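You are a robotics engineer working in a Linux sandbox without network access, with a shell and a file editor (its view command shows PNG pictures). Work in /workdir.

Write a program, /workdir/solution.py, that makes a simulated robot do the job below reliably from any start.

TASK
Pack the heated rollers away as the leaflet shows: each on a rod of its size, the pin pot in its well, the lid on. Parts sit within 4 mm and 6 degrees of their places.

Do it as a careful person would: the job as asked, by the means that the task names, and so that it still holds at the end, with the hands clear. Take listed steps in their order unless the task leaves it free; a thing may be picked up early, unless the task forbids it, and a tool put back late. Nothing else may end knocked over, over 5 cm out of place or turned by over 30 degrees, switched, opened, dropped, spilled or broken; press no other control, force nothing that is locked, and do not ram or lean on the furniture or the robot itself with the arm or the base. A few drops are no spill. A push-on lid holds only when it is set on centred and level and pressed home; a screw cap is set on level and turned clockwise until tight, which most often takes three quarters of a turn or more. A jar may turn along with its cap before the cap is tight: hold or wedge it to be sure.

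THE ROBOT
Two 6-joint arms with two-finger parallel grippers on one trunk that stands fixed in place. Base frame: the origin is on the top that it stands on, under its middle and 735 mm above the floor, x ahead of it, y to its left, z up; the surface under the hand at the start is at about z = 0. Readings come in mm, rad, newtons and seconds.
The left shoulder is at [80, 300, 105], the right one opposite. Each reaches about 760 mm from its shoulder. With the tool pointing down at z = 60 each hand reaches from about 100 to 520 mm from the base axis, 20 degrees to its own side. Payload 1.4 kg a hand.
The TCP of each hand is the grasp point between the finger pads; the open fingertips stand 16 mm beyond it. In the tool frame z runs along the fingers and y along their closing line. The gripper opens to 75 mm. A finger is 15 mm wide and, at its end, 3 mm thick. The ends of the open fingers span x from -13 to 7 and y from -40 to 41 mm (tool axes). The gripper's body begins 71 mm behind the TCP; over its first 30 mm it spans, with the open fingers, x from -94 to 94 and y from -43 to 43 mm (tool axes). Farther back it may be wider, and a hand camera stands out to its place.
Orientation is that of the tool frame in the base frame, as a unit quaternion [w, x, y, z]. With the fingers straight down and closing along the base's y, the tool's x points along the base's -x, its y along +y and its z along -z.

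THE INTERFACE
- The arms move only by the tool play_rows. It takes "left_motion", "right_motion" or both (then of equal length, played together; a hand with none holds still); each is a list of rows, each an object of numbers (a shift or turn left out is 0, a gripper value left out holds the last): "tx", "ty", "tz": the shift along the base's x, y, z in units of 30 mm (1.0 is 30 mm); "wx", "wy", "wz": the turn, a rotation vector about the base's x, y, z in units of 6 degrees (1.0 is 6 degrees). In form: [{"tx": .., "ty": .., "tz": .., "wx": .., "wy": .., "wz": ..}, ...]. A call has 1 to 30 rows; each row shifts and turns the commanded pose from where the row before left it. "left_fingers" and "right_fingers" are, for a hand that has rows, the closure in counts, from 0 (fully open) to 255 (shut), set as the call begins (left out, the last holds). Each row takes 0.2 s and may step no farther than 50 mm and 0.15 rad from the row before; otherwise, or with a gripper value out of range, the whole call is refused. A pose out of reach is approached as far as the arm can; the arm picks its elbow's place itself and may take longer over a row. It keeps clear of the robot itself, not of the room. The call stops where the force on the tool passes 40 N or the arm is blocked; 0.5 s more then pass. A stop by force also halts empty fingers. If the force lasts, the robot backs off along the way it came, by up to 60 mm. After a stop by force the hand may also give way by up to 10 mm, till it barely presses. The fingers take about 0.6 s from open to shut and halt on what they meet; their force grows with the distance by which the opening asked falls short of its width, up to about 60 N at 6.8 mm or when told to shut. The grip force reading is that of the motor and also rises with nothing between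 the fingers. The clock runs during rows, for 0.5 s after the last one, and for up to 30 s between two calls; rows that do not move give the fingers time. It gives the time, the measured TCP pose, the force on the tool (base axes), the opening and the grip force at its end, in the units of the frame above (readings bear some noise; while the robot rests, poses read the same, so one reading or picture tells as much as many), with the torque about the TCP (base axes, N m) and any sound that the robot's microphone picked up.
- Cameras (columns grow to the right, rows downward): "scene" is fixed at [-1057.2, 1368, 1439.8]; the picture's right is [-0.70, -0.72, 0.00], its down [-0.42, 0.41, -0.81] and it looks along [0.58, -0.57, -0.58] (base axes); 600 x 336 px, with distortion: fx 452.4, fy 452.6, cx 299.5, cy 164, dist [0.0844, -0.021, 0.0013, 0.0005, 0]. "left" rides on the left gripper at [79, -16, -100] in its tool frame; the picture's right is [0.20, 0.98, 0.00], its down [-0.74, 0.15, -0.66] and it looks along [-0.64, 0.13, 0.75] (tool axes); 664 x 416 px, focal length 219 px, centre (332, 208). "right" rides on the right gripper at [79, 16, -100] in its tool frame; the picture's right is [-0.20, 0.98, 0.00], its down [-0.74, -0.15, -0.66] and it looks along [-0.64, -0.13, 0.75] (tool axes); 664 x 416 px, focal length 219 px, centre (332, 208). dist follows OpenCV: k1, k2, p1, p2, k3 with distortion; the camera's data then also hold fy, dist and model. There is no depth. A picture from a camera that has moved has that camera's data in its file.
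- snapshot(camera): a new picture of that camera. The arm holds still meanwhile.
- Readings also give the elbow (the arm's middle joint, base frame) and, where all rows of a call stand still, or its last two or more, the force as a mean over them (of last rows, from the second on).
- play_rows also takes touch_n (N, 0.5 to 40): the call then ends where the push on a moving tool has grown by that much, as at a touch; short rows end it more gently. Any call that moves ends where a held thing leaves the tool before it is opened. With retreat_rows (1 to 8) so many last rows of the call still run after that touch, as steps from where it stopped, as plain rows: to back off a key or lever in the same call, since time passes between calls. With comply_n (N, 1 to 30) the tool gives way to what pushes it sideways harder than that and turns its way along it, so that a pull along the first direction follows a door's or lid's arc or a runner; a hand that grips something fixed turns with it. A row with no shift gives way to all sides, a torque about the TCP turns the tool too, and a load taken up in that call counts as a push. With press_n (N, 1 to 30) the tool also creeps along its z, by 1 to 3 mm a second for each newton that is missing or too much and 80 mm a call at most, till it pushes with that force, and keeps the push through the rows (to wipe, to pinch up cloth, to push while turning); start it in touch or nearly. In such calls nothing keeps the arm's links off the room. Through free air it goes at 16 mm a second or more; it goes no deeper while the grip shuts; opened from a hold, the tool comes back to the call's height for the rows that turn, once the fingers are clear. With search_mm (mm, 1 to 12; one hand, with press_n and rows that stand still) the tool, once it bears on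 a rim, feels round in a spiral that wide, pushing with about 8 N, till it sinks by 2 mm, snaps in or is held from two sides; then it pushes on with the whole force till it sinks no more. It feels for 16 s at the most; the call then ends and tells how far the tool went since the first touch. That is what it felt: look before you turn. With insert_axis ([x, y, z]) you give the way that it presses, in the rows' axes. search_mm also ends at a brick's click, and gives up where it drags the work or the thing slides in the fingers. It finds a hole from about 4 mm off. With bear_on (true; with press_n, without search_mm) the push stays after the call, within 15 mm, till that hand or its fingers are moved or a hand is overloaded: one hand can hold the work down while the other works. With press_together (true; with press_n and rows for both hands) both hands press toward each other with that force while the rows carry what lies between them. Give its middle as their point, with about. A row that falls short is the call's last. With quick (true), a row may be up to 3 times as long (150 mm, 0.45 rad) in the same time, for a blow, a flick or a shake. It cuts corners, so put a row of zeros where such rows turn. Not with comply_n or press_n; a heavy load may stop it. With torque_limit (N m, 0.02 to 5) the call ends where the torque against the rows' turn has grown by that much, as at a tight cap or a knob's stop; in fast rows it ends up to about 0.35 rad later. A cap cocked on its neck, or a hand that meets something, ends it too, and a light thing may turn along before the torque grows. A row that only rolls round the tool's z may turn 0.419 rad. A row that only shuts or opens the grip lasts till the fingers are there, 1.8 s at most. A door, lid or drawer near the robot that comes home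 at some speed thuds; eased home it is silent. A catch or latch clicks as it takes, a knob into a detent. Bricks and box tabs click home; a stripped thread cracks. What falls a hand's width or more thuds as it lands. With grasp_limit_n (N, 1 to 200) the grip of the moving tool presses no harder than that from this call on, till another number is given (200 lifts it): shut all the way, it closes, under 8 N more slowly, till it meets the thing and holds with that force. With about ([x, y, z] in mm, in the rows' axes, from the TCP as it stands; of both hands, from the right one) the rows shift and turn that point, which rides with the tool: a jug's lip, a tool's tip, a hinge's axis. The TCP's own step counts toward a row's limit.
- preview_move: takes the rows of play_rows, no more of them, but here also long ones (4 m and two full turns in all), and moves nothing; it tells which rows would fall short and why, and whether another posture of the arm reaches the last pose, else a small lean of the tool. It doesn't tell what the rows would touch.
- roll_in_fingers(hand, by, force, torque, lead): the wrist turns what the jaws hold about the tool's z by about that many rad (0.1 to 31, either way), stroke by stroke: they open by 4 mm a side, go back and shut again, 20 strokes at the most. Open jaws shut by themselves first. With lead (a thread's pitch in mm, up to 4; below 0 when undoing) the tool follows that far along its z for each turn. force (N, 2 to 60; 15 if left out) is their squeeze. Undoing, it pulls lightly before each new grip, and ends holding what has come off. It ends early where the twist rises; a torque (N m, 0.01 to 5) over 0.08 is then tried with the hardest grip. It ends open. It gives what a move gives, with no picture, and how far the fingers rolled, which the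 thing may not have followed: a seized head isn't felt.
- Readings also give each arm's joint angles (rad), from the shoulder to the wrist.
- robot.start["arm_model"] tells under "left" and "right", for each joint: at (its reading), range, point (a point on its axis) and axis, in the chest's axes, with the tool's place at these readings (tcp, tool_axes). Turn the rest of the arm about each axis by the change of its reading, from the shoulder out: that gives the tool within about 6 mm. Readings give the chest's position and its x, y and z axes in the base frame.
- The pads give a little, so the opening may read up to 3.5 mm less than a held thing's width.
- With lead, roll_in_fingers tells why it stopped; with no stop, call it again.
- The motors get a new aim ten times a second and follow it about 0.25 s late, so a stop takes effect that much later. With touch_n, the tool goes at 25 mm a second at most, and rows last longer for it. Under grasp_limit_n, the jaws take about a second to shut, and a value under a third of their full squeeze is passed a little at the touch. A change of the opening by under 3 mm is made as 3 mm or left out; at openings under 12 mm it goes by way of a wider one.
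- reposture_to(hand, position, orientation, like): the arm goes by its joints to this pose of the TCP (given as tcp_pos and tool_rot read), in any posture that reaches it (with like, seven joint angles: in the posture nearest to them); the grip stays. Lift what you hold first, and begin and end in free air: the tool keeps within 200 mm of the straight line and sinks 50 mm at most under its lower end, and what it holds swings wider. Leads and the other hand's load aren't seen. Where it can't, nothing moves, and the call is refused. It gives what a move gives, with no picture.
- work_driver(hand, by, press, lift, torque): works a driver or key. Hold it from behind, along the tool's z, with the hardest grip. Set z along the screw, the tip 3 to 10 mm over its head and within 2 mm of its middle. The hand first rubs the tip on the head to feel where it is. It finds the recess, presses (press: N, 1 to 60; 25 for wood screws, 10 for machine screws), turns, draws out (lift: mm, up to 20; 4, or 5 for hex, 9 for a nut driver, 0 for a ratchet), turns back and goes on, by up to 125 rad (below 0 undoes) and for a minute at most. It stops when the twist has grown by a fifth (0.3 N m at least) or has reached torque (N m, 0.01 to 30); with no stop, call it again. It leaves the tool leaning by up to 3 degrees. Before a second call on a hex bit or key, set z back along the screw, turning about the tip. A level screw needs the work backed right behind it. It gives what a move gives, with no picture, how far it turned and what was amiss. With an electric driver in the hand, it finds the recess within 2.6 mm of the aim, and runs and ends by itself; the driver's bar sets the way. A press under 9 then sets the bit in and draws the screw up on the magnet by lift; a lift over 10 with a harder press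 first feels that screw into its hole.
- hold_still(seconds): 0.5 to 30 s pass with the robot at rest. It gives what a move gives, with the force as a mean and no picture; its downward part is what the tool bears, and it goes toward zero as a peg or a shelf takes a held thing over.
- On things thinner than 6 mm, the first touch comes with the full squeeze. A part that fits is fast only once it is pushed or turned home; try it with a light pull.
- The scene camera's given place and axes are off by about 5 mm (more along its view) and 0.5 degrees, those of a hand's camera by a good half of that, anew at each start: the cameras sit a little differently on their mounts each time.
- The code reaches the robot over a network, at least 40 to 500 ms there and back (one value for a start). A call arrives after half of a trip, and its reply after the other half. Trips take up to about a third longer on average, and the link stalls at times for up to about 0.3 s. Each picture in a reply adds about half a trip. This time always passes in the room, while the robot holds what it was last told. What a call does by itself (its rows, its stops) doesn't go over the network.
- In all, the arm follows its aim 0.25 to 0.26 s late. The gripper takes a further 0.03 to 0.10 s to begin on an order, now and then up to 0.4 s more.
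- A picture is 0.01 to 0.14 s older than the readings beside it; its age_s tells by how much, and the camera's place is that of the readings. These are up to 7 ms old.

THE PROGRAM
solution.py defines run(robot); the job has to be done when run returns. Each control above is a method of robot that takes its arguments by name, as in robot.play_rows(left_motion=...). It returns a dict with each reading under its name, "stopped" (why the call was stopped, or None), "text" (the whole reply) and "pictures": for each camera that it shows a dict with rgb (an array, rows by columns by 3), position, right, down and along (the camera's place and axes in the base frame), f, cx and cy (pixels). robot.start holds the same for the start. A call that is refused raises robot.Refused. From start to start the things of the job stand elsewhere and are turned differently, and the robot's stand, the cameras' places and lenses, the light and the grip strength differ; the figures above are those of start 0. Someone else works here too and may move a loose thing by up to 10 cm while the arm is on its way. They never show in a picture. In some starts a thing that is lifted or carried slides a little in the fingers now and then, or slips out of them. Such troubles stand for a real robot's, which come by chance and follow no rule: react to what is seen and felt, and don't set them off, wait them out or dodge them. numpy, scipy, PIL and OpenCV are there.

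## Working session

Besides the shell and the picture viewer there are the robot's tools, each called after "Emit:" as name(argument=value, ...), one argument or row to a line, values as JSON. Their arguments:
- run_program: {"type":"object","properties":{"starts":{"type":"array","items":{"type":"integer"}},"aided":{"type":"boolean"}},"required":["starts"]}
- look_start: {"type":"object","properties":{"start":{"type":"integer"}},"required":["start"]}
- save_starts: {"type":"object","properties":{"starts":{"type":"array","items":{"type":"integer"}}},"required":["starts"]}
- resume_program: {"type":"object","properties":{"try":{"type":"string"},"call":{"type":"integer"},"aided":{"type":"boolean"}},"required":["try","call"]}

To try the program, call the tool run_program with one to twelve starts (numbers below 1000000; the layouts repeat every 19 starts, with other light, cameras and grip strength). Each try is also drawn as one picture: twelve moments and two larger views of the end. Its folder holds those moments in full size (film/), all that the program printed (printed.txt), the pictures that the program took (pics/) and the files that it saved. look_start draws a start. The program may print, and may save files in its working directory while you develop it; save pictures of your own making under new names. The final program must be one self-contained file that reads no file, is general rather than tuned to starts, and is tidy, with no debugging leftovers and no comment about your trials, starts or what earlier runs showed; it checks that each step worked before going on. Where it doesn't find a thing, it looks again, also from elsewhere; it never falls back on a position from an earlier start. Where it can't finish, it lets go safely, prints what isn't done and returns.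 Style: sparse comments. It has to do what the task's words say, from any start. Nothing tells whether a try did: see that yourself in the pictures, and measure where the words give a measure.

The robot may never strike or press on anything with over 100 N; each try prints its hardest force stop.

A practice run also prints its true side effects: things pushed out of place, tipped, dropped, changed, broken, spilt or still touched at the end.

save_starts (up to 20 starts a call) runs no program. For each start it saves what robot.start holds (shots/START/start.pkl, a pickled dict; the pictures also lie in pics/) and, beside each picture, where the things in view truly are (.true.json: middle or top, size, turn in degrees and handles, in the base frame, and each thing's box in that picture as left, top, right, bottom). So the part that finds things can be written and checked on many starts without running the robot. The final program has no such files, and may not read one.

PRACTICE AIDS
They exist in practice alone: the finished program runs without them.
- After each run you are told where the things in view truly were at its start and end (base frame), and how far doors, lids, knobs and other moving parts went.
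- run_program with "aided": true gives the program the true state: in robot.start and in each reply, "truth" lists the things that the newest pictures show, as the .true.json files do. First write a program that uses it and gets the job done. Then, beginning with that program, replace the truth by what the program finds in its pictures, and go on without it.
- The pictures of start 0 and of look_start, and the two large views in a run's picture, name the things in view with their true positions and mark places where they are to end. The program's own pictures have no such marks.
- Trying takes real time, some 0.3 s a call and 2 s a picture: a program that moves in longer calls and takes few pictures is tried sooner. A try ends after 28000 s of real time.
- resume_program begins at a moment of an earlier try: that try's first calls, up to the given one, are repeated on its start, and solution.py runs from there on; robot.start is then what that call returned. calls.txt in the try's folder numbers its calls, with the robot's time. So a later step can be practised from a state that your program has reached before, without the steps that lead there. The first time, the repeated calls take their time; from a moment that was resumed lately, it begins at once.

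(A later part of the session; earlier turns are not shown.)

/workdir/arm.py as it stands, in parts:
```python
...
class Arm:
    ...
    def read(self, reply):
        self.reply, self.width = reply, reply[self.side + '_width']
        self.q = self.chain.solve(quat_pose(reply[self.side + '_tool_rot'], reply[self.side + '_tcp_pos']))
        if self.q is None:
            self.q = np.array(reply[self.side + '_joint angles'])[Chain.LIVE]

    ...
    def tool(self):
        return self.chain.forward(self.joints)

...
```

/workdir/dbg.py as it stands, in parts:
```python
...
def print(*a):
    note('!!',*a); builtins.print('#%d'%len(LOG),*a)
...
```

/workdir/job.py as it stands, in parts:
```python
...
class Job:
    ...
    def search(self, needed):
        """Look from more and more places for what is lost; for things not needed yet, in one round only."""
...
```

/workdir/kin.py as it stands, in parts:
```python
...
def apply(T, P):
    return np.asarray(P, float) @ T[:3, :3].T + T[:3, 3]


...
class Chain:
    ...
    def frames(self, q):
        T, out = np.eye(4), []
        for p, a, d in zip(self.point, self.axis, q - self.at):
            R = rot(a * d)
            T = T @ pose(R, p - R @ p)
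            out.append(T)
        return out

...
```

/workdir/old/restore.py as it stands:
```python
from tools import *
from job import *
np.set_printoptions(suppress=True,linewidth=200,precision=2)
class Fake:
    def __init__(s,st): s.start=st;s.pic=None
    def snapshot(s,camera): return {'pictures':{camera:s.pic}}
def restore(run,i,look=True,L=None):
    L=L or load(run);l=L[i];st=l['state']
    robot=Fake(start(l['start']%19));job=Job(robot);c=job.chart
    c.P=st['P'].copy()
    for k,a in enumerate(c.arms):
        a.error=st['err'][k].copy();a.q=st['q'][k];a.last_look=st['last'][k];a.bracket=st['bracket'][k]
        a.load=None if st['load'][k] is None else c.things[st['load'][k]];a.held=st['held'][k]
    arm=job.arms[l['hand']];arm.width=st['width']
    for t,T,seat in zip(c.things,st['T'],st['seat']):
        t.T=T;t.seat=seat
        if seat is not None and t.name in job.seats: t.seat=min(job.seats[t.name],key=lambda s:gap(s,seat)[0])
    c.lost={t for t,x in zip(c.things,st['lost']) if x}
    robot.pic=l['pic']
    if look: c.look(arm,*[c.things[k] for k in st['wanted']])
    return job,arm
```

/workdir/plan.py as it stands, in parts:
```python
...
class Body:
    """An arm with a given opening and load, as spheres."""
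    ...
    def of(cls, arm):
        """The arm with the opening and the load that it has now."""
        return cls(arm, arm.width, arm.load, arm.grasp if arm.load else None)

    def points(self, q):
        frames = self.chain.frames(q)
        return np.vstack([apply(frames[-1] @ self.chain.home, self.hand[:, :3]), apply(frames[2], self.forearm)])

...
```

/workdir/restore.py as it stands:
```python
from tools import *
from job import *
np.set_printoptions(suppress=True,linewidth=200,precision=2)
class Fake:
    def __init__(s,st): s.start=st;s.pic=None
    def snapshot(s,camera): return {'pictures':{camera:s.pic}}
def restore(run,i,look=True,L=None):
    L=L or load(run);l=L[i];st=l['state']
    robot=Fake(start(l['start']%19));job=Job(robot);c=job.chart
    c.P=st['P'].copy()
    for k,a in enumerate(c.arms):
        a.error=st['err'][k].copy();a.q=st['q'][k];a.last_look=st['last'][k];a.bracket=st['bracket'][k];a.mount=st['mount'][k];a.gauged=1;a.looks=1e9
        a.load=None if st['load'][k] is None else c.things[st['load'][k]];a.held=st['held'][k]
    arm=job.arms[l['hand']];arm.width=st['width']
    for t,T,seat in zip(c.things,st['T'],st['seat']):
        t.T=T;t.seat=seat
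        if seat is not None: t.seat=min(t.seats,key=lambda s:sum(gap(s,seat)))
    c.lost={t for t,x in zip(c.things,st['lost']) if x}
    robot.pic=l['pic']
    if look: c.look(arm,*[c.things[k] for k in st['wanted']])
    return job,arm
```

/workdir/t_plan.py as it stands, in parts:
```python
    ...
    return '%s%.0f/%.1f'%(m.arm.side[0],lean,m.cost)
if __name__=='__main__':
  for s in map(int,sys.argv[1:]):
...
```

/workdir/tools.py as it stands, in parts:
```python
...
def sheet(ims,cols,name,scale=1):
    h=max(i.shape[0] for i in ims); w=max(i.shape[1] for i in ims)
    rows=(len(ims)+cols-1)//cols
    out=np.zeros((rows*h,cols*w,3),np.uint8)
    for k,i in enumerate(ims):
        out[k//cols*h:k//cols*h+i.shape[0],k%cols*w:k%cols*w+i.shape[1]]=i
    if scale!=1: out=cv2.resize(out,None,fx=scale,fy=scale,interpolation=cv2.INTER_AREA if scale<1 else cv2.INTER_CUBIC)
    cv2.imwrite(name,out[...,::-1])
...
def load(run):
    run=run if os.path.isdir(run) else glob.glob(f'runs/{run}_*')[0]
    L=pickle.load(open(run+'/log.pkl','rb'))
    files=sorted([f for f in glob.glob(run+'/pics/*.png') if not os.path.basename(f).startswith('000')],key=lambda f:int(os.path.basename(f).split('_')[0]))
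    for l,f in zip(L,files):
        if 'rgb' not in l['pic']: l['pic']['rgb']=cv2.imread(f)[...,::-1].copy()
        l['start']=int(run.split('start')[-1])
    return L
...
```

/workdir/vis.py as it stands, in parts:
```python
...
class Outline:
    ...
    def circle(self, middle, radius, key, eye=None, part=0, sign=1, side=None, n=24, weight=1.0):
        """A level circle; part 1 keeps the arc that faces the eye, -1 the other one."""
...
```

```bash
cd /workdir && cat runs/014_start7/printed.txt; cat > stat.py.txt <<'E'
E
rm stat.py.txt; cat > rep.py <<'E'
import pickle,sys,re,glob,numpy as np
np.set_printoptions(suppress=True,precision=1,linewidth=200)
for run in [r for a in sys.argv[1:] for r in sorted(glob.glob('runs/'+a+'*'))]:
    try: L=pickle.load(open(run+'/log.pkl','rb'));txt=open(run+'/log.txt').read()
    except Exception as e: print(run,e);continue
    F=[np.linalg.norm(np.array(m.split(),float)) for m in re.findall(r' F \[(.*?)\]',txt)]
    stops=re.findall(r'    [lr] (\S+) .* t [\d.]+ (\S.{0,75})',txt)
    odd=[s for s in stops if 'changed by as much' not in s[1] and 'force on the tool changed' not in s[1]]
    print(run,'looks',len(L),'maxF %.0f'%max(F),'touch',sorted(set(s[0] for s in stops if s not in odd)),odd)
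    last={};out=[]
    for i,l in enumerate(L):
        st=l['state'];held=[x for x in st['load'] if x is not None]
        for t in l['truth'] or []:
            if not re.search('roller|pin pot',t['name']): continue
            c=np.array(t['centre']);key=t['name']
            old=last.setdefault(key,[])
            if 'hair' not in key:
                if old and np.abs(c-old[0][1]).max()>1.5 and not(key.endswith('lid') and (8 in held or st['seat'][8] is not None)): out.append('%s #%d..%d %s'%(key[7:],old[0][0],i,c-old[0][1]))
                last[key]=[(i,c)]
            elif c[2]<36 and l['tag'] not in('set_down','lay_off'):
                near=[o for o in old if np.abs(c-o[1]).max()<25]
                if near and np.abs(c-near[0][1]).max()>2.5: out.append('%s #%d..%d %s'%(key[:5],near[0][0],i,c-near[0][1]))
                last[key]=[o for o in old if not any(o is n for n in near)]+[(i,c)]
    if out: print('    moved:',*out,sep=' | ')
E
python rep.py 013 014; grep -n "inhand" runs/014_start7/log.txt | grep " pick " | cut -c1-200; tail -32 runs/014_start7/log.txt | cut -c1-220
```

```text
#108 The rollers and the pin pot are packed and the lid is on.
runs/013_start7 looks 95 maxF 10 touch ['lower<set_down'] []
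    moved: | small #16..17 [-7. -1.  0.]
runs/014_start7 looks 108 maxF 8 touch ['lower<cover', 'lower<lay_off'] []
    moved: | small #15..16 [-10.   2.   0.]
28:#7 pick r  lar 0.78/63 [ 411.7 -207.    77.9] tru[ 407. -196.   78.] inhand [ 4.9 -0.2 14.5] [-30.1  -0. ] 
58:#16 pick r  lar 0.84/69 [ 281.3 -325.4   62.6] tru[ 277. -318.   62.] inhand [13.9 -0.  17.1] [57.6  0.4] 
82:#22 pick l  lar 0.83/70 [188.1   9.1  72.6] tru[180.  13.  72.] inhand [ 7.4  0.  16.1] [21.3 -1. ] 
115:#31 pick r  med 0.86/68 [ 339.9 -191.7   75.5] tru[ 333. -190.   75.] inhand [ 5.  -0.2 16.9] [-21.9  -0.2] 
152:#42 pick r  med 0.79/64 [ 416.3 -330.5   75.7] tru[ 406. -328.   75.] inhand [ 8.5 -0.5 16.3] [-30.4   0.7] 
193:#54 pick r  sma 0.84/65 [ 422.6 -264.8   75.3] tru[ 413. -264.   74.] inhand [ 7.1 -0.1 16. ] [-22.   -0.4] 
227:#64 pick r  sma 0.80/41 [ 263.1 -209.5   49.6] tru[ 257. -209.   57.] inhand [-5.7 -0.4 33.8] [30.2  0.6] 
250:#70 pick l  sma 0.78/57 [202.8 -58.1  73.9] tru[197. -58.  73.] inhand [ 7.  -0.  15.3] [-21.    0.7] 
283:#80 pick r  pin 0.65/41 [ 355.2 -289.2   71.2] tru[ 344. -289.   71.] inhand [ 4.6 -0.3 13.8] [-20.6   0.2] 
339:#96 pick l  lid 0.48/62 [230.8 332.1  40. ] tru[235. 329.  92.] inhand [ 27.   -0.6 100. ] [-15.1   0.4] 
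    l reach<pick 9 err [-2.9 -0.7  1. ] F [-0.5  1.3  0.6] w 43.6 0.1 t 513.6
    l grip<pick 8 err [-3.1 -0.6  0.8] F [ 0.7  0.4 -0.5] w 15.9 36.5 t 516.8
    l withdraw<pick 5 err [-1.6 -1.5 -0.6] F [-0.9 -1.2 -3.8] w 15.9 35.3 t 518.6
#96 pick l  lid 0.48/62 [230.8 332.1  40. ] tru[235. 329.  92.] inhand [ 27.   -0.6 100. ] [-15.1   0.4] 
    l travel<cover 35 err [-3.9  2.9  2.3] F [-1.3  2.7 -4.3] w 15.9 35.4 t 528.2
#97 look l  hea 0.72/143 [355.5  31.6   0.2] tru[351.  30.  48.] lid 0.71/93 [351.3  31.3 127.2] tru[336.  30. 179.] inhand [ 25.7  -0.  100.2] [-15.1  -0.2] 
    l cover 2 err [-3.5  1.4  1.3] F [-3.2  2.5 -6.9] w 15.9 36.1 t 530.4
#98 look l  hea 0.73/145 [355.9  31.8   0.2] tru[351.  30.  48.] lid 0.71/92 [354.9  31.3 126.1] tru[339.  29. 178.] inhand [ 25.7  -0.1 100.2] [-15.1  -0.2] 
    l cover 7 err [-5.5  3.2  0.9] F [-0.7  0.6 -2.1] w 15.9 36.1 t 533.6
#99 look l  hea 0.77/142 [355.9  31.4   0.2] tru[351.  30.  48.] lid 0.69/89 [358.4  29.8 101.6] tru[346.  28. 154.] inhand [ 25.5  -0.1 100.4] [-15.1  -0.2] 
    l cover 5 err [-2.5  1.1  1.5] F [-2.3  1.5 -3.8] w 15.9 35.6 t 536.4
#100 look l  hea 0.76/145 [355.5  31.8   0.2] tru[351.  30.  48.] lid 0.75/98 [357.9  31.7  79.5] tru[350.  29. 133.] inhand [ 25.8  -0.2 100.3] [-15.2  -0.1] 
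    l cover 5 err [-4.   3.4  0.1] F [ 0.3 -1.4  0. ] w 15.9 35.9 t 539.3
#101 look l  hea 0.72/138 [355.1  32.2   0.2] tru[351.  30.  48.] lid 0.76/99 [358.   32.5  58.2] tru[354.  29. 111.] inhand [ 25.9  -0.2 100.3] [-15.2  -0.1] 
    l cover 4 err [-3.3  3.2 -1.1] F [-0.3  0.1 -3.8] w 15.9 36.0 t 541.7
#102 look l  hea 0.71/127 [354.5  32.6   0.2] tru[351.  30.  48.] lid 0.76/99 [356.4  32.6  46.8] tru[353.  29. 100.] inhand [ 26.   -0.3 100.3] [-15.3  -0. ] 
    l cover 2 err [-3.2  3.2 -1.6] F [ 0.7 -1.7 -2.4] w 15.9 35.9 t 543.8
#103 look l  hea 0.71/126 [354.3  32.9   0.2] tru[351.  30.  48.] lid 0.75/98 [355.7  32.4  46.6] tru[352.  28.  99.] inhand [ 26.   -0.3 100.3] [-15.3  -0. ] 
    l cover 2 err [-2.8  3.  -1.7] F [ 1.4  0.1 -4. ] w 15.9 36.4 t 545.9
#104 look l  hea 0.71/127 [354.1  33.    0.2] tru[351.  30.  48.] lid 0.75/98 [355.7  32.5  46.9] tru[353.  28. 100.] inhand [ 26.   -0.2 100.3] [-15.2  -0.1] 
    l cover 2 err [-2.5  3.  -1.9] F [ 3.2 -3.6 -1.1] w 15.9 36.2 t 547.9
#105 look l  hea 0.71/126 [354.   33.2   0.2] tru[351.  30.  48.] lid 0.75/98 [355.4  32.9  46.6] tru[352.  29. 100.] inhand [ 26.1  -0.2 100.3] [-15.3  -0.1] 
    l cover 2 err [-2.2  2.9 -2.1] F [ 2.8 -2.9 -0.3] w 15.9 36.3 t 550.0
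#106 look l  hea 0.71/126 [353.8  33.2   0.2] tru[351.  30.  48.] lid 0.75/98 [355.2  32.9  46.7] tru[352.  29. 100.] inhand [ 26.   -0.3 100.4] [-15.3  -0. ] 
    l lower<cover 13 err [-3.3  3.5  7. ] F [-3.8  2.4 -1.8] w 15.9 36.2 t 554.2 stopped in row 13 (left hand): the force on the tool changed by as much as was asked; the commanded pose now lies on the row's line, as far
    l lower<cover 6 err [-3.6  4.5  9.4] F [ 1.8 -2.7  6.1] w 15.9 35.8 t 556.2
    l grip<release 3 err [-3.5  4.4  9.9] F [ 0.  -0.2  0.3] w 25.7 0.0 t 559.1
    l withdraw<release 7 err [-2.8  3.6  7. ] F [-3.9  2.7 -2.8] w 25.7 0.1 t 561.3
#107 confirm l  hea 0.67/158 [354.   32.9   0.2] tru[351.  30.  48.] 
      seated lid True ('0.87', array([-0.1,  0.3, -0.3]), 0.2)
    l travel<rest 25 err [-5.6  3.4  5.4] F [1.3 1.  1.6] w 25.7 0.0 t 568.1
!! The rollers and the pin pot are packed and the lid is on.
```

Emit:
run_program(
  starts=[9,10,11,12,13,14],
  aided=true,
)

```text
start 9: the program ran to its end; ended at 690 s after 323 calls; force stops 0; side effects: none; picture: runs/015_start9/film.png
truly, at the start (base frame, mm): roller heater middle [252.0, 5.0, 48.0], turned -4.0 degrees; large hair roller middle [399.0, -176.0, 35.0], turned -84.0 degrees; large hair roller middle [281.0, -314.0, 22.0], turned -162.0 degrees; medium hair roller middle [412.0, -312.0, 35.0], turned -84.0 degrees; medium hair roller middle [325.0, -185.0, 35.0], turned -84.0 degrees; small hair roller middle [410.0, -244.0, 35.0], turned -84.0 degrees; small hair roller middle [257.0, -208.0, 17.0], turned -4.0 degrees; hair pin pot middle [346.0, -279.0, 31.0], turned -84.0 degrees; roller heater lid middle [361.0, 382.0, 53.0], turned 74.0 degrees; roller tray middle [337.0, -250.0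, 8.0], turned -84.0 degrees; roller leaflet middle [607.0, -95.0, 133.0], turned -94.0 degrees
truly, at the end (base frame, mm): roller heater middle [252.0, 5.0, 48.0], turned -4.0 degrees; large hair roller middle [168.0, -21.0, 75.0], turned -13.0 degrees; medium hair roller middle [229.0, 37.0, 75.0], turned -65.0 degrees; medium hair roller middle [225.0, -24.0, 75.0], turned -78.0 degrees; small hair roller middle [277.0, -28.0, 75.0], turned -71.0 degrees; small hair roller middle [281.0, 34.0, 75.0], turned -108.0 degrees; hair pin pot middle [333.0, -1.0, 71.0], turned -49.0 degrees; roller heater lid middle [361.0, 382.0, 53.0], turned 74.0 degrees; roller tray middle [336.0, -250.0, 8.0], turned -84.0 degrees
#16 Setback: the fingers missed the large roller.
#81 Setback: the large roller cannot be seen to sit in place.
#83 Setback: the large roller cannot be seen to sit in place.
#85 Setback: the large roller cannot be seen to sit in place.
#87 Setback: the large roller cannot be seen to sit in place.
#89 Setback: the large roller cannot be seen to sit in place.
#91 Setback: the large roller cannot be seen to sit in place.
#93 Setback: the large roller cannot be seen to sit in place.
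#95 Setback: the large roller cannot be seen to sit in place.
#97 Setback: the large roller cannot be seen to sit in place.
#99 Setback: the large roller cannot be seen to sit in place.
#101 Setback: the large roller cannot be seen to sit in place.
#103 Setback: the large roller cannot be seen to sit in place.
#105 Setback: the large roller cannot be seen to sit in place.
#107 Setback: the large roller cannot be seen to sit in place.
#107 Not put in place: large roller, lid.

start 10: the program ran to its end; ended at 483 s after 301 calls; force stops 0; side effects: none; picture: runs/015_start10/film.png
truly, at the start (base frame, mm): roller heater middle [284.0, 171.0, 48.0], turned -175.0 degrees; large hair roller middle [351.0, -93.0, 35.0], turned -88.0 degrees; large hair roller middle [222.0, -221.0, 22.0], turned -166.0 degrees; medium hair roller middle [352.0, -229.0, 35.0], turned -88.0 degrees; medium hair roller middle [277.0, -95.0, 35.0], turned -88.0 degrees; small hair roller middle [357.0, -161.0, 35.0], turned -88.0 degrees; small hair roller middle [207.0, -113.0, 17.0], turned -8.0 degrees; hair pin pot middle [289.0, -191.0, 31.0], turned -88.0 degrees; roller heater lid middle [256.0, 418.0, 53.0], turned 49.0 degrees; roller leaflet middle [545.0, 169.0, 133.0], turned -95.0 degrees; roller tray middle [283.0, -161.0, 8.0], turned -88.0 degrees
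truly, at the end (base frame, mm): roller heater middle [284.0, 171.0, 48.0], turned -175.0 degrees; large hair roller middle [362.0, 209.0, 75.0], turned -53.0 degrees; large hair roller middle [368.0, 147.0, 75.0], turned -24.0 degrees; medium hair roller middle [312.0, 142.0, 75.0], turned -42.0 degrees; medium hair roller middle [305.0, 205.0, 75.0], turned -31.0 degrees; small hair roller middle [259.0, 137.0, 75.0], turned -24.0 degrees; small hair roller middle [254.0, 199.0, 75.0], turned -144.0 degrees; hair pin pot middle [203.0, 164.0, 71.0], turned -46.0 degrees; roller heater lid middle [283.0, 171.0, 89.0], turned 6.0 degrees; roller tray middle [283.0, -161.0, 8.0], turned -88.0 degrees; folded shorts middle [94.0, -745.0, 24.0], turned -89.0 degrees; folded shorts middle [86.0, -748.0, 8.0], turned -91.0 degrees; roller leaflet middle [545.0, 169.0, 133.0], turned -95.0 degrees
#87 Setback: the lid has slipped out of the fingers.
#102 The rollers and the pin pot are packed and the lid is on.

start 11: the program ran to its end; ended at 465 s after 292 calls; force stops 0; side effects: none; picture: runs/015_start11/film.png
truly, at the start (base frame, mm): roller heater middle [243.0, 25.0, 48.0], turned 29.0 degrees; large hair roller middle [408.0, -194.0, 35.0], turned -90.0 degrees; large hair roller middle [276.0, -318.0, 22.0], turned -168.0 degrees; medium hair roller middle [406.0, -330.0, 35.0], turned -90.0 degrees; medium hair roller middle [334.0, -194.0, 35.0], turned -90.0 degrees; small hair roller middle [412.0, -262.0, 35.0], turned -90.0 degrees; small hair roller middle [264.0, -210.0, 17.0], turned -10.0 degrees; hair pin pot middle [344.0, -290.0, 31.0], turned -90.0 degrees; roller heater lid middle [313.0, 348.0, 53.0],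 turned 178.0 degrees; roller tray middle [338.0, -260.0, 8.0], turned -90.0 degrees; roller leaflet middle [605.0, -8.0, 133.0], turned -85.0 degrees
truly, at the end (base frame, mm): roller heater middle [243.0, 25.0, 48.0], turned 29.0 degrees; large hair roller middle [157.0, 11.0, 75.0], turned -16.0 degrees; large hair roller middle [187.0, -43.0, 75.0], turned 14.0 degrees; medium hair roller middle [205.0, 39.0, 75.0], turned -34.0 degrees; medium hair roller middle [237.0, -15.0, 75.0], turned -59.0 degrees; small hair roller middle [282.0, 11.0, 75.0], turned -43.0 degrees; small hair roller middle [251.0, 65.0, 75.0], turned 135.0 degrees; hair pin pot middle [313.0, 64.0, 71.0], turned -30.0 degrees; roller heater lid middle [243.0, 25.0, 89.0], turned -150.0 degrees; roller tray middle [338.0, -260.0, 8.0], turned -90.0 degrees
#100 The rollers and the pin pot are packed and the lid is on.

start 12: the program ran to its end; ended at 528 s after 311 calls; force stops 0; side effects: none; picture: runs/015_start12/film.png
truly, at the start (base frame, mm): roller heater middle [357.0, 75.0, 48.0], turned 156.0 degrees; large hair roller middle [408.0, -144.0, 35.0], turned -90.0 degrees; large hair roller middle [276.0, -268.0, 22.0], turned -168.0 degrees; medium hair roller middle [406.0, -280.0, 35.0], turned -90.0 degrees; medium hair roller middle [334.0, -144.0, 35.0], turned -90.0 degrees; small hair roller middle [412.0, -212.0, 35.0], turned -90.0 degrees; small hair roller middle [264.0, -160.0, 17.0], turned -10.0 degrees; hair pin pot middle [344.0, -240.0, 31.0], turned -90.0 degrees; roller heater lid middle [364.0, 414.0, 53.0], turned 151.0 degrees; roller tray middle [338.0, -210.0, 8.0], turned -90.0 degrees; roller leaflet middle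 [620.0, 69.0, 133.0], turned -92.0 degrees
truly, at the end (base frame, mm): roller heater middle [357.0, 75.0, 48.0], turned 156.0 degrees; large hair roller middle [419.0, 12.0, 75.0], turned -60.0 degrees; large hair roller middle [444.0, 70.0, 75.0], turned 6.0 degrees; medium hair roller middle [392.0, 93.0, 75.0], turned -49.0 degrees; medium hair roller middle [367.0, 36.0, 75.0], turned -66.0 degrees; small hair roller middle [320.0, 57.0, 75.0], turned -40.0 degrees; small hair roller middle [345.0, 113.0, 75.0], turned 145.0 degrees; hair pin pot middle [284.0, 107.0, 71.0], turned -23.0 degrees; roller heater lid middle [364.0, 414.0, 53.0], turned 151.0 degrees; roller tray middle [338.0, -210.0, 8.0], turned -90.0 degrees; folded shorts middle [144.0, -795.0, 24.0], turned -89.0 degrees; folded shorts middle [136.0, -798.0, 8.0], turned -91.0 degrees
#84 Setback: the pin pot cannot be seen to sit in place.
#86 Setback: the pin pot cannot be seen to sit in place.
#88 Setback: the pin pot cannot be seen to sit in place.
#90 Setback: the pin pot cannot be seen to sit in place.
#92 Setback: the pin pot cannot be seen to sit in place.
#94 Setback: the pin pot cannot be seen to sit in place.
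#96 Setback: the pin pot cannot be seen to sit in place.
#98 Setback: the pin pot cannot be seen to sit in place.
#100 Setback: the pin pot cannot be seen to sit in place.
#102 Setback: the pin pot cannot be seen to sit in place.
#104 Setback: the pin pot cannot be seen to sit in place.
#106 Setback: the pin pot cannot be seen to sit in place.
#108 Setback: the pin pot cannot be seen to sit in place.
#110 Setback: the pin pot cannot be seen to sit in place.
#110 Not put in place: pin pot, lid.

start 13: the program ran to its end; ended at 520 s after 275 calls; force stops 0; side effects: none; picture: runs/015_start13/film.png
truly, at the start (base frame, mm): roller heater middle [365.0, -18.0, 48.0], turned 18.0 degrees; large hair roller middle [407.0, -250.0, 35.0], turned -91.0 degrees; large hair roller middle [274.0, -372.0, 22.0], turned -169.0 degrees; medium hair roller middle [404.0, -386.0, 35.0], turned -91.0 degrees; medium hair roller middle [333.0, -249.0, 35.0], turned -91.0 degrees; small hair roller middle [411.0, -318.0, 35.0], turned -91.0 degrees; small hair roller middle [263.0, -264.0, 17.0], turned -11.0 degrees; hair pin pot middle [342.0, -345.0, 31.0], turned -91.0 degrees; roller heater lid middle [271.0, 287.0, 53.0], turned -124.0 degrees; roller tray middle [337.0, -315.0, 8.0], turned -91.0 degrees; roller leaflet middle [623.0, -30.0, 133.0], turned -90.0 degrees
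truly, at the end (base frame, mm): roller heater middle [365.0, -18.0, 48.0], turned 18.0 degrees; large hair roller middle [297.0, -74.0, 75.0], turned -46.0 degrees; large hair roller middle [278.0, -14.0, 75.0], turned -27.0 degrees; medium hair roller middle [351.0, -56.0, 75.0], turned -31.0 degrees; medium hair roller middle [332.0, 3.0, 75.0], turned -48.0 degrees; small hair roller middle [400.0, -39.0, 75.0], turned -47.0 degrees; small hair roller middle [381.0, 19.0, 75.0], turned 152.0 degrees; hair pin pot middle [443.0, 6.0, 71.0], turned -11.0 degrees; roller heater lid middle [366.0, -18.0, 89.0], turned -162.0 degrees; roller tray middle [337.0, -315.0, 8.0], turned -91.0 degrees
#77 Setback: the large roller cannot be seen to sit in place.
#91 The rollers and the pin pot are packed and the lid is on.

start 14: the program ran to its end; ended at 1074 s after 654 calls; force stops 0; side effects: none; picture: runs/015_start14/film.png
truly, at the start (base frame, mm): roller heater middle [296.0, 66.0, 48.0], turned -18.0 degrees; large hair roller middle [402.0, -188.0, 35.0], turned -86.0 degrees; large hair roller middle [278.0, -320.0, 22.0], turned -164.0 degrees; medium hair roller middle [409.0, -324.0, 35.0], turned -86.0 degrees; medium hair roller middle [328.0, -193.0, 35.0], turned -86.0 degrees; small hair roller middle [410.0, -256.0, 35.0], turned -86.0 degrees; small hair roller middle [259.0, -213.0, 17.0], turned -6.0 degrees; hair pin pot middle [344.0, -288.0, 31.0], turned -86.0 degrees; roller heater lid middle [251.0, 367.0, 53.0], turned -112.0 degrees; roller tray middle [336.0, -259.0, 8.0], turned -86.0 degrees; roller leaflet middle [603.0, 3.0, 133.0], turned -86.0 degrees
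truly, at the end (base frame, mm): roller heater middle [296.0, 67.0, 48.0], turned -19.0 degrees; large hair roller middle [209.0, 64.0, 75.0], turned -22.0 degrees; large hair roller middle [229.0, 123.0, 75.0], turned 29.0 degrees; medium hair roller middle [283.0, 104.0, 75.0], turned -22.0 degrees; medium hair roller middle [263.0, 46.0, 75.0], turned -41.0 degrees; small hair roller middle [313.0, 29.0, 75.0], turned -19.0 degrees; small hair roller middle [332.0, 88.0, 75.0], turned 102.0 degrees; hair pin pot middle [373.0, 41.0, 71.0], turned -47.0 degrees; roller heater lid middle [251.0, 367.0, 53.0], turned -112.0 degrees; roller tray middle [336.0, -259.0, 8.0], turned -86.0 degrees
#18 Setback: the fingers missed the large roller.
#92 Setback: the large roller cannot be seen to sit in place.
#94 Setback: the large roller and the large roller cannot be seen to sit in place.
#103 Setback: the large roller and the large roller cannot be seen to sit in place.
#114 Setback: the large roller and the large roller cannot be seen to sit in place.
#124 Setback: the large roller and the large roller cannot be seen to sit in place.
#133 Setback: the large roller and the large roller cannot be seen to sit in place.
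#147 Setback: the large roller and the large roller cannot be seen to sit in place.
#157 Setback: the large roller and the large roller cannot be seen to sit in place.
#167 Setback: the large roller and the large roller cannot be seen to sit in place.
#177 Setback: the large roller and the large roller cannot be seen to sit in place.
#189 Setback: the large roller and the large roller cannot be seen to sit in place.
#201 Setback: the large roller and the large roller cannot be seen to sit in place.
#210 Setback: the large roller and the large roller cannot be seen to sit in place.
#221 Setback: the large roller and the large roller cannot be seen to sit in place.
#221 Not put in place: large roller, large roller, lid.
```

```bash
cd /workdir && python rep.py 015; grep -B12 -A6 "fingers missed" runs/015_start9/log.txt | cut -c1-200;  grep -B6 "fingers missed" runs/015_start14/log.txt | cut -c1-200; cat > multi.py <<'E'
from tools import *
import sys
def tile(run,i,crop=None,L={}):
    if run not in L: L[run]=load('runs/'+run)
    l=L[run][i];s=1 if crop is None else 2
    im=cv2.resize(l['pic']['rgb'],None,fx=s,fy=s,interpolation=cv2.INTER_CUBIC)
    for f in l['fits']:
        for uv,k in zip(f['uv'],f['m']): cv2.circle(im,tuple(int(v) for v in (uv+.5)*s),s-1,(0,255,0) if k>.4 else (255,0,0),-1)
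    im=np.ascontiguousarray(im[::-1,::-1])
    if crop: im=np.ascontiguousarray(im[crop[1]*2:crop[3]*2,crop[0]*2:crop[2]*2])
    cv2.putText(im,'%s #%d %s'%(run,i,l['tag']),(5,20),0,.6,(255,255,0),2);return im
if __name__=='__main__':
    ims=[]
    for a in sys.argv[1:]:
        run,idx=a.split(':');ims+=[tile(run,int(i.rstrip('c')),(166,160,498,368) if i.endswith('c') else None) for i in idx.split(',')]
    sheet(ims,min(3,len(ims)),'v/a.png',.85)
E
python multi.py 015_start9:80,81 015_start12:83 015_start14:91,93 015_start13:76 014_start7:63c,64c,65c
```

```text
runs/015_start10 looks 102 maxF 10 touch ['lower<cover', 'lower<lay_off'] [('withdraw<pick', 'stopped in row 5 (left hand): the held thing left the tool; the commanded po')]
    moved: | heater lid #13..14 [ 52. -29.   0.] | small #57..62 [22. 10. 18.] | heater lid #86..87 [3. 0. 0.]
runs/015_start11 looks 100 maxF 7 touch ['lower<cover', 'lower<lay_off'] []
runs/015_start12 looks 110 maxF 7 touch ['lower<insert', 'lower<lay_off'] []
runs/015_start13 looks 91 maxF 7 touch ['lower<cover', 'lower<lay_off'] []
runs/015_start14 looks 221 maxF 9 touch ['lower<insert', 'lower<lay_off'] []
    moved: | small #17..18 [-3.  0.  0.] | small #19..20 [-4. -1.  0.]
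runs/015_start9 looks 107 maxF 8 touch ['lower<lay_off'] [('reach<pick', 'the right forearm leant on something, up to 16 N'), ('reach<pick', 'the right forearm leant on something, up to 19 N'), ('reach<pick', 'the right forearm leant on something, up to 20 N'), ('grip<pick', 'the right forearm leant on something, up to 20 N'), ('withdraw<pick', 'the right forearm leant on something, up to 20 N')]
    moved: | small #17..18 [-12.   0.   0.] | large #17..22 [ 8. 11. 12.]
#13 confirm r  hea 0.86/338 [252.8  10.2   2. ] tru[252.   5.  48.] 
      seated large roller True ('0.79', array([0.2, 0.4, 0.1]), 0.2)
    r grip<pick 3 err [1.8 1.1 0.5] F [ 0.1 -0.2 -2.9] w 53.3 0.2 t 69.7
    r travel<pick 17 err [-2.1 -0.3 -1.6] F [-1.   0.1 -0.4] w 53.3 0.1 t 73.9
#14 pick r  lar 0.81/90 [ 287.9 -311.7   23. ] tru[ 281. -314.   23.] 
    r reach<pick 2 err [ 1.1 -1.5  1. ] F [ 0.2 -0.1  1.2] w 53.3 0.0 t 75.6
    r reach<pick 2 err [ 2.   1.  -0.3] F [0.1 0.1 0.5] w 53.3 0.1 t 76.6
#15 pick r  lar 0.80/89 [ 287.5 -311.3   22.9] tru[ 281. -314.   23.] 
    r reach<pick 9 err [ 0.3 -0.5  1.5] F [-0.8 -0.5  0.4] w 53.3 0.0 t 80.1
    r grip<pick 8 err [ 0.7 -0.3  2. ] F [1.3 1.  5.2] w 46.1 26.3 t 87.1
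    r grip<release 3 err [ 0.4 -0.6  1.8] F [0.3 0.6 1.1] w 56.2 0.0 t 88.5
    r withdraw<release 7 err [ 1.8 -0.2 -0.3] F [ 0.  -0.4 -0.5] w 56.2 0.0 t 90.6
!! Setback: the fingers missed the large roller.
    r withdraw 7 err [ 1.6 -0.5 -0.1] F [-0.6  0.5 -2.1] w 56.2 0.2 t 92.6
    r grip<pick 3 err [ 1.2 -0.8  0.7] F [1.  2.  1.2] w 53.3 0.1 t 95.2
    r travel<pick 3 err [-0.3 -0.1  0.6] F [-0.3 -0.9  1.1] w 53.3 0.1 t 96.5
#16 pick r  lar 0.80/89 [ 287.3 -311.    22.8] tru[ 281. -314.   23.] 
    r reach<pick 2 err [ 1.8 -0.8  3.1] F [-0.3 -0.4  1.5] w 53.3 0.1 t 98.2
#17 pick r  lar 0.82/91 [ 287.4 -311.3   22.8] tru[ 281. -314.   23.] 
    r reach<pick 7 err [-0.5 -1.6  1.1] F [-1.3  0.1  2.9] w 53.1 0.1 t 75.9
    r reach<pick 2 err [-0.5  1.5 -2.5] F [ 1.   1.3 -0.3] w 53.1 0.1 t 77.0
    r reach<pick 2 err [-1.1 -2.1  1.3] F [ 0.6 -1.2  1.6] w 53.1 0.1 t 78.1
    r grip<pick 8 err [-1.3 -2.3  1.3] F [-1.6 -0.5  2.3] w 47.0 20.5 t 85.1
    r grip<release 3 err [-1.3 -2.1  0.8] F [ 1.   0.8 -0.4] w 57.0 0.0 t 86.5
    r withdraw<release 7 err [ 0.8 -0.7 -0.8] F [-1.1 -0.1 -1. ] w 57.0 0.1 t 88.5
!! Setback: the fingers missed the large roller.
```

View /workdir/v/a.png

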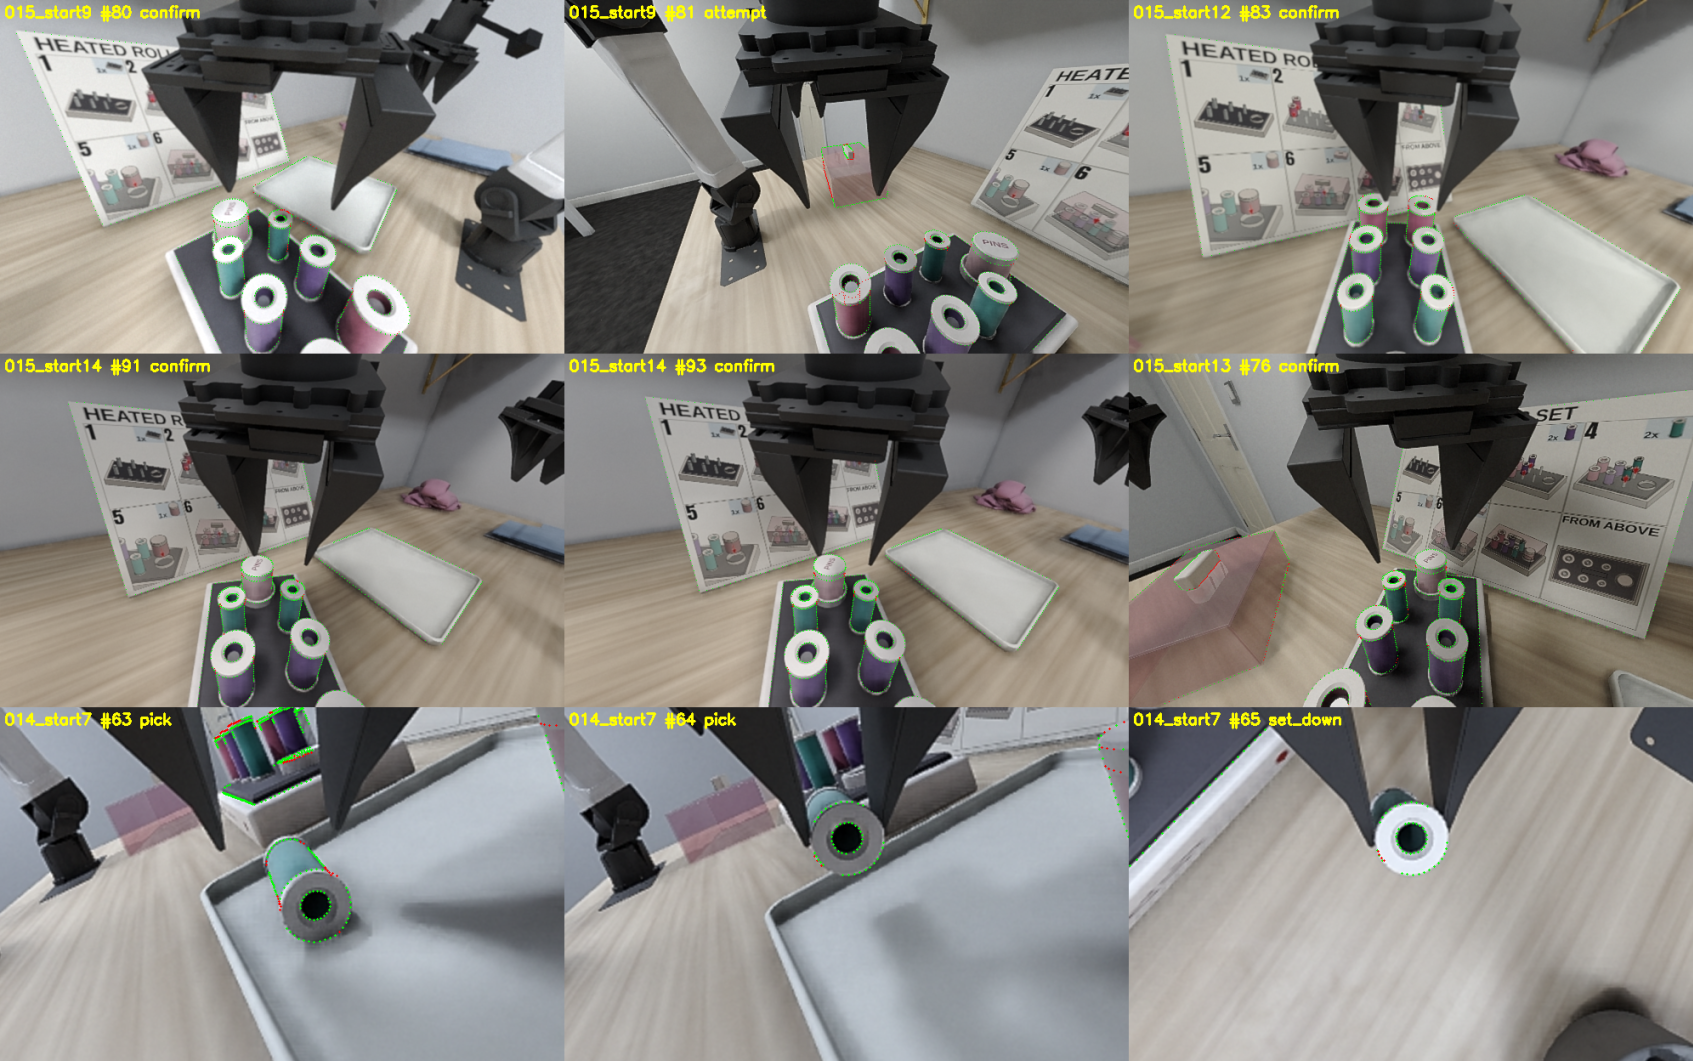

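```bash
cd /workdir && grep -A14 "^#17 " runs/015_start9/log.txt | cut -c1-220; grep -A9 "^#17 " runs/015_start14/log.txt | cut -c1-220; cat > t_d.py <<'E'
from restore import *
for run,i in (('015_start9',15),('015_start9',17),('015_start14',17),('014_start7',15),('015_start11',15)):
    job,arm=restore('runs/'+run,i);c=job.chart
    b=Body.of(arm);P=b.points(arm.joints)
    print(run,i,'q',arm.joints,'tool',arm.tool[:3,3],'x',arm.tool[:3,0],'z',arm.tool[:3,2])
    fr=arm.chain.frames(arm.joints);print('   joints at',[apply(T,p).round() for T,p in zip(fr,arm.chain.point)][1:])
print(arm.chain.point,arm.chain.axis,arm.chain.range,arm.chain.home)
E
python t_d.py; python multi.py 015_start9:15,17,18 015_start14:17,19,20
```

```text
#17 pick r  lar 0.82/91 [ 287.4 -311.3   22.8] tru[ 281. -314.   23.] 
    r reach<pick 7 err [-1.5  0.5 -0.5] F [0.1 0.4 0.8] w 53.3 0.0 t 101.0
    r reach<pick 2 err [ 0.1  1.1 -1.8] F [-1.9 -1.3  0.7] w 53.3 0.1 t 102.0
    r grip<pick 8 err [4.3 0.8 3.3] F [-0.3 -0.6  6.8] w 36.4 26.7 t 108.2
    r withdraw<pick 5 err [-0.3  1.9 -2.7] F [ 0.4  0.5 -2.6] w 36.4 27.3 t 109.9
#18 pick r  lar 0.80/65 [ 291.  -310.    63.1] tru[ 285. -314.   62.] inhand [10.5  0.  19.6] [-54.9  -0.4] 
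    r travel<set_down 32 err [-1.6 -0.8 -2.5] F [ 1.1 -1.5  1. ] w 36.4 27.0 t 119.1
#19 set_down r  lar 0.74/60 [ 287.8 -297.6   75.3] tru[ 281. -302.   74.] inhand [10.2 -0.1 20.5] [-56.4  -0.7] 
    r reach<set_down 5 err [-1.7 -0.8 -1.2] F [0.4 0.  0.7] w 36.4 26.3 t 121.5
#20 set_down r  lar 0.71/58 [ 290.  -300.5   51.6] tru[ 283. -305.   51.] inhand [10.2 -0.1 20.8] [-57.1  -0.6] 
    r lay_off<set_down 4 err [-1.9  0.1 -2. ] F [1.  0.5 1.3] w 36.4 26.3 t 123.8
    r lower<lay_off 8 err [2.2 1.5 8.2] F [-0.4  1.1 -1.5] w 36.4 27.0 t 125.8 stopped in row 7 (right hand): the force on the tool changed by as much as was asked; the commanded pose now lies on the row's line, as far a
    r lower<lay_off 7 err [ 3.6  3.2 10. ] F [ 0.5 -1.   0. ] w 36.4 26.5 t 126.9 stopped in row 2 (right hand): the force on the tool changed by as much as was asked; the commanded pose now lies on the row's line, as fa
    r grip<release 3 err [-0.3  1.  -0.8] F [-1.1  0.9 -0.5] w 48.2 0.0 t 128.4
    r withdraw<release 7 err [ 0.1 -2.5 -2.3] F [ 1.   0.8 -0.9] w 48.2 0.0 t 130.4
#17 pick r  lar 0.73/78 [ 295.1 -321.    23. ] tru[ 278. -320.   22.] 
    r reach<pick 7 err [-0.5 -1.6  1.1] F [-1.3  0.1  2.9] w 53.1 0.1 t 75.9
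    r reach<pick 2 err [-0.5  1.5 -2.5] F [ 1.   1.3 -0.3] w 53.1 0.1 t 77.0
    r reach<pick 2 err [-1.1 -2.1  1.3] F [ 0.6 -1.2  1.6] w 53.1 0.1 t 78.1
    r grip<pick 8 err [-1.3 -2.3  1.3] F [-1.6 -0.5  2.3] w 47.0 20.5 t 85.1
    r grip<release 3 err [-1.3 -2.1  0.8] F [ 1.   0.8 -0.4] w 57.0 0.0 t 86.5
    r withdraw<release 7 err [ 0.8 -0.7 -0.8] F [-1.1 -0.1 -1. ] w 57.0 0.1 t 88.5
!! Setback: the fingers missed the large roller.
    r withdraw 7 err [-0.2 -0.6 -1.3] F [-0.1 -0.5 -1.9] w 57.0 0.1 t 90.5
    r grip<pick 3 err [-0.1 -0.8 -1.2] F [-0.7 -0.6 -1.2] w 53.1 0.1 t 93.0
015_start9 15 q [ 0.63 -0.03  2.35  1.01  2.12 -1.22] tool [ 278.79 -292.23   57.81] x [ 0.27 -0.79  0.54] z [ 0.18 -0.52 -0.84]
   joints at [array([  76., -288.,  105.]), array([  70., -293.,  369.]), array([ 248., -164.,  246.]), array([ 269., -149.,  166.]), array([ 244., -190.,  144.])]
015_start9 17 q [ 0.63 -0.02  2.34  1.01  2.11 -1.22] tool [ 280.58 -290.19   57.45] x [ 0.27 -0.8   0.54] z [ 0.18 -0.51 -0.84]
   joints at [array([  76., -288.,  105.]), array([  71., -292.,  369.]), array([ 250., -163.,  247.]), array([ 271., -148.,  167.]), array([ 246., -189.,  144.])]
015_start14 17 q [ 0.56  0.01  2.32  1.    2.12 -1.23] tool [ 288.72 -301.65   57.18] x [ 0.22 -0.81  0.54] z [ 0.15 -0.52 -0.84]
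   joints at [array([  77., -290.,  105.]), array([  79., -288.,  369.]), array([ 265., -172.,  245.]), array([ 287., -158.,  166.]), array([ 259., -197.,  143.])]
014_start7 15 q [ 0.56  0.01  2.31  1.04  2.1  -1.13] tool [ 275.93 -304.38   57.59] x [ 0.15 -0.83  0.54] z [ 0.11 -0.53 -0.84]
   joints at [array([  77., -289.,  105.]), array([  79., -288.,  369.]), array([ 265., -171.,  246.]), array([ 284., -159.,  165.]), array([ 255., -198.,  144.])]
015_start11 15 q [-0.59  0.32  1.97  1.29  1.18  0.69] tool [ 278.73 -339.08   57.99] x [-0.17  0.82  0.55] z [-0.11  0.54 -0.84]
   joints at [array([  77., -311.,  105.]), array([ 145., -357.,  356.]), array([ 331., -482.,  240.]), array([ 335., -484.,  156.]), array([ 301., -446.,  143.])]
[[  60.2 -300.1   64. ]
 [  80.2 -300.   104.9]
 [ 191.1 -299.5  344.5]
 [ 442.  -298.4  371.2]
 [ 482.  -298.2  297.5]
 [ 442.8 -298.1  261.9]] [[ 0.    0.    1.  ]
 [-0.    1.    0.  ]
 [-0.    1.    0.  ]
 [-0.    1.    0.  ]
 [-1.   -0.   -0.01]
 [ 0.01  0.01 -1.  ]] [[-2.58  3.02]
 [-1.54  2.06]
 [ 0.03  3.05]
 [-1.54  1.54]
 [ 0.03  3.11]
 [-2.06  2.06]] [[  -1.      0.01    0.01  399.7 ]
 [   0.01    1.      0.01 -296.8 ]
 [  -0.01    0.01   -1.    130.6 ]
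 [   0.      0.      0.      1.  ]]
```

View /workdir/v/a.png

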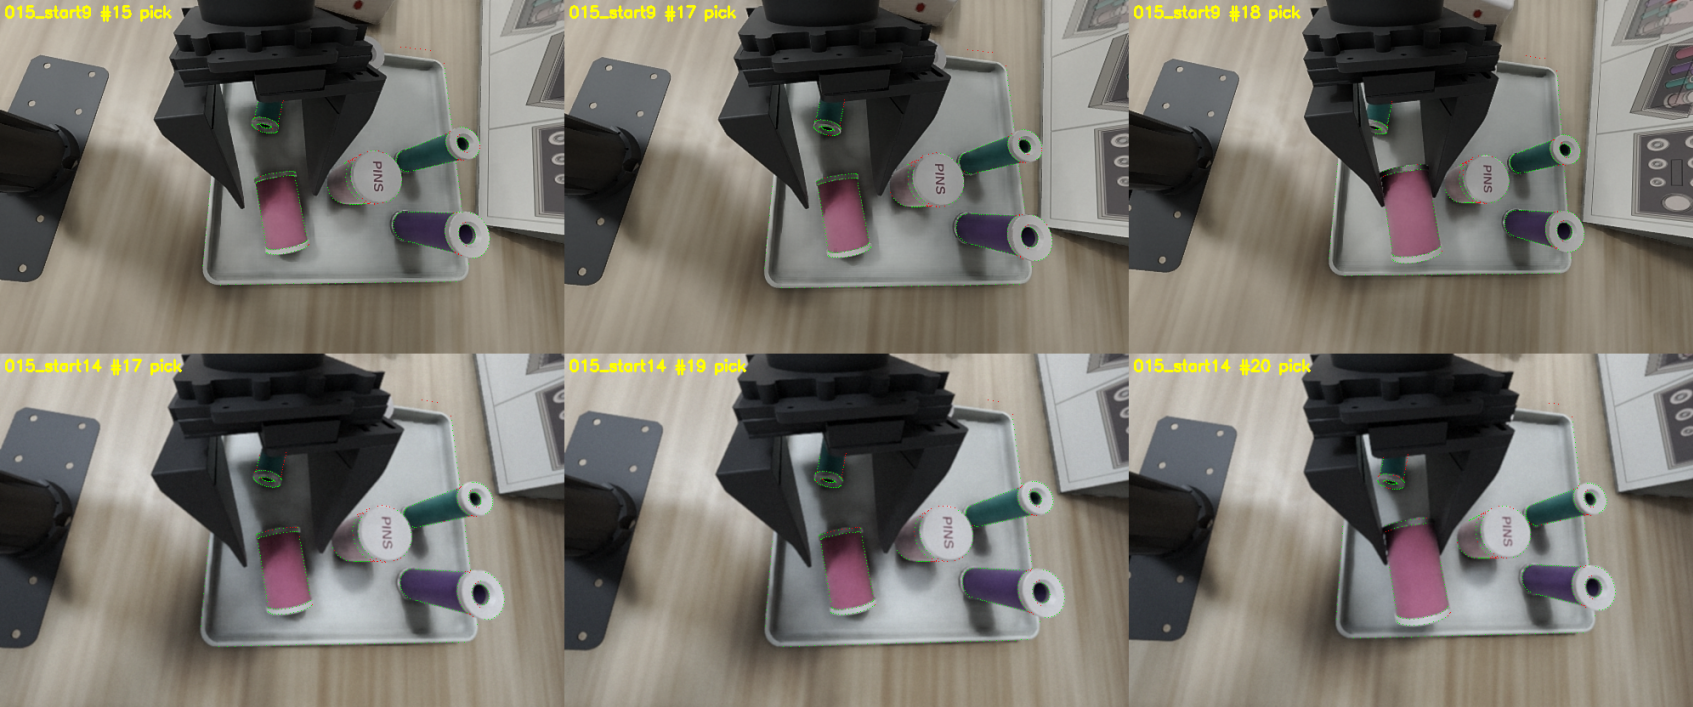

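```bash
cd /workdir && grep -B5 -A2 "leant" runs/015_start9/log.txt | cut -c1-200 | head -24; grep -l leant runs/*/log.txt
```

```text
    r grip<pick 3 err [ 2.4 -1.2 -2. ] F [-0.4  0.6 -0.5] w 41.0 0.0 t 291.1
    r travel<pick 18 err [ 0.7  2.8 -1.4] F [0.7 0.3 0.7] w 41.0 0.0 t 295.5
#58 pick r  sma 0.77/85 [ 248.8 -203.2   17.9] tru[ 244. -209.   17.] 
    r reach<pick 3 err [ 2.  -0.8  1.5] F [ 0.1 -1.3  1.4] w 41.0 0.1 t 297.2
#59 pick r  sma 0.76/85 [ 248.7 -202.9   17.8] tru[ 244. -209.   17.] 
    r reach<pick 7 err [3.4 4.6 1.3] F [-1.2 -0.4  7. ] w 41.0 0.0 t 299.7 the right forearm leant on something, up to 16 N
    r reach<pick 3 err [10.3  7.5  0.1] F [-0.4 -2.3  5.1] w 41.0 0.0 t 301.0 the right forearm leant on something, up to 19 N
    r reach<pick 3 err [ 8.5 10.8 -1.8] F [-1.  -1.6  5.5] w 41.0 0.1 t 302.2 the right forearm leant on something, up to 20 N
    r grip<pick 8 err [ 8.8 10.4 -1.2] F [0.5 0.3 8. ] w 24.8 20.8 t 305.4 the right forearm leant on something, up to 20 N
    r withdraw<pick 5 err [ 1.4  1.4 -3.9] F [ 0.6  0.2 -1.9] w 24.8 21.1 t 307.1 the right forearm leant on something, up to 20 N
#60 pick r  sma 0.73/65 [ 249.  -211.8   56.1] tru[ 244. -218.   55.] inhand [21.2 -0.9 24.5] [-64.6   0.9] 
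    r travel<set_down 28 err [-0.4 -0.4 -2.4] F [0.1 0.5 0.6] w 24.8 21.0 t 314.6
runs/015_start9/log.txt
```

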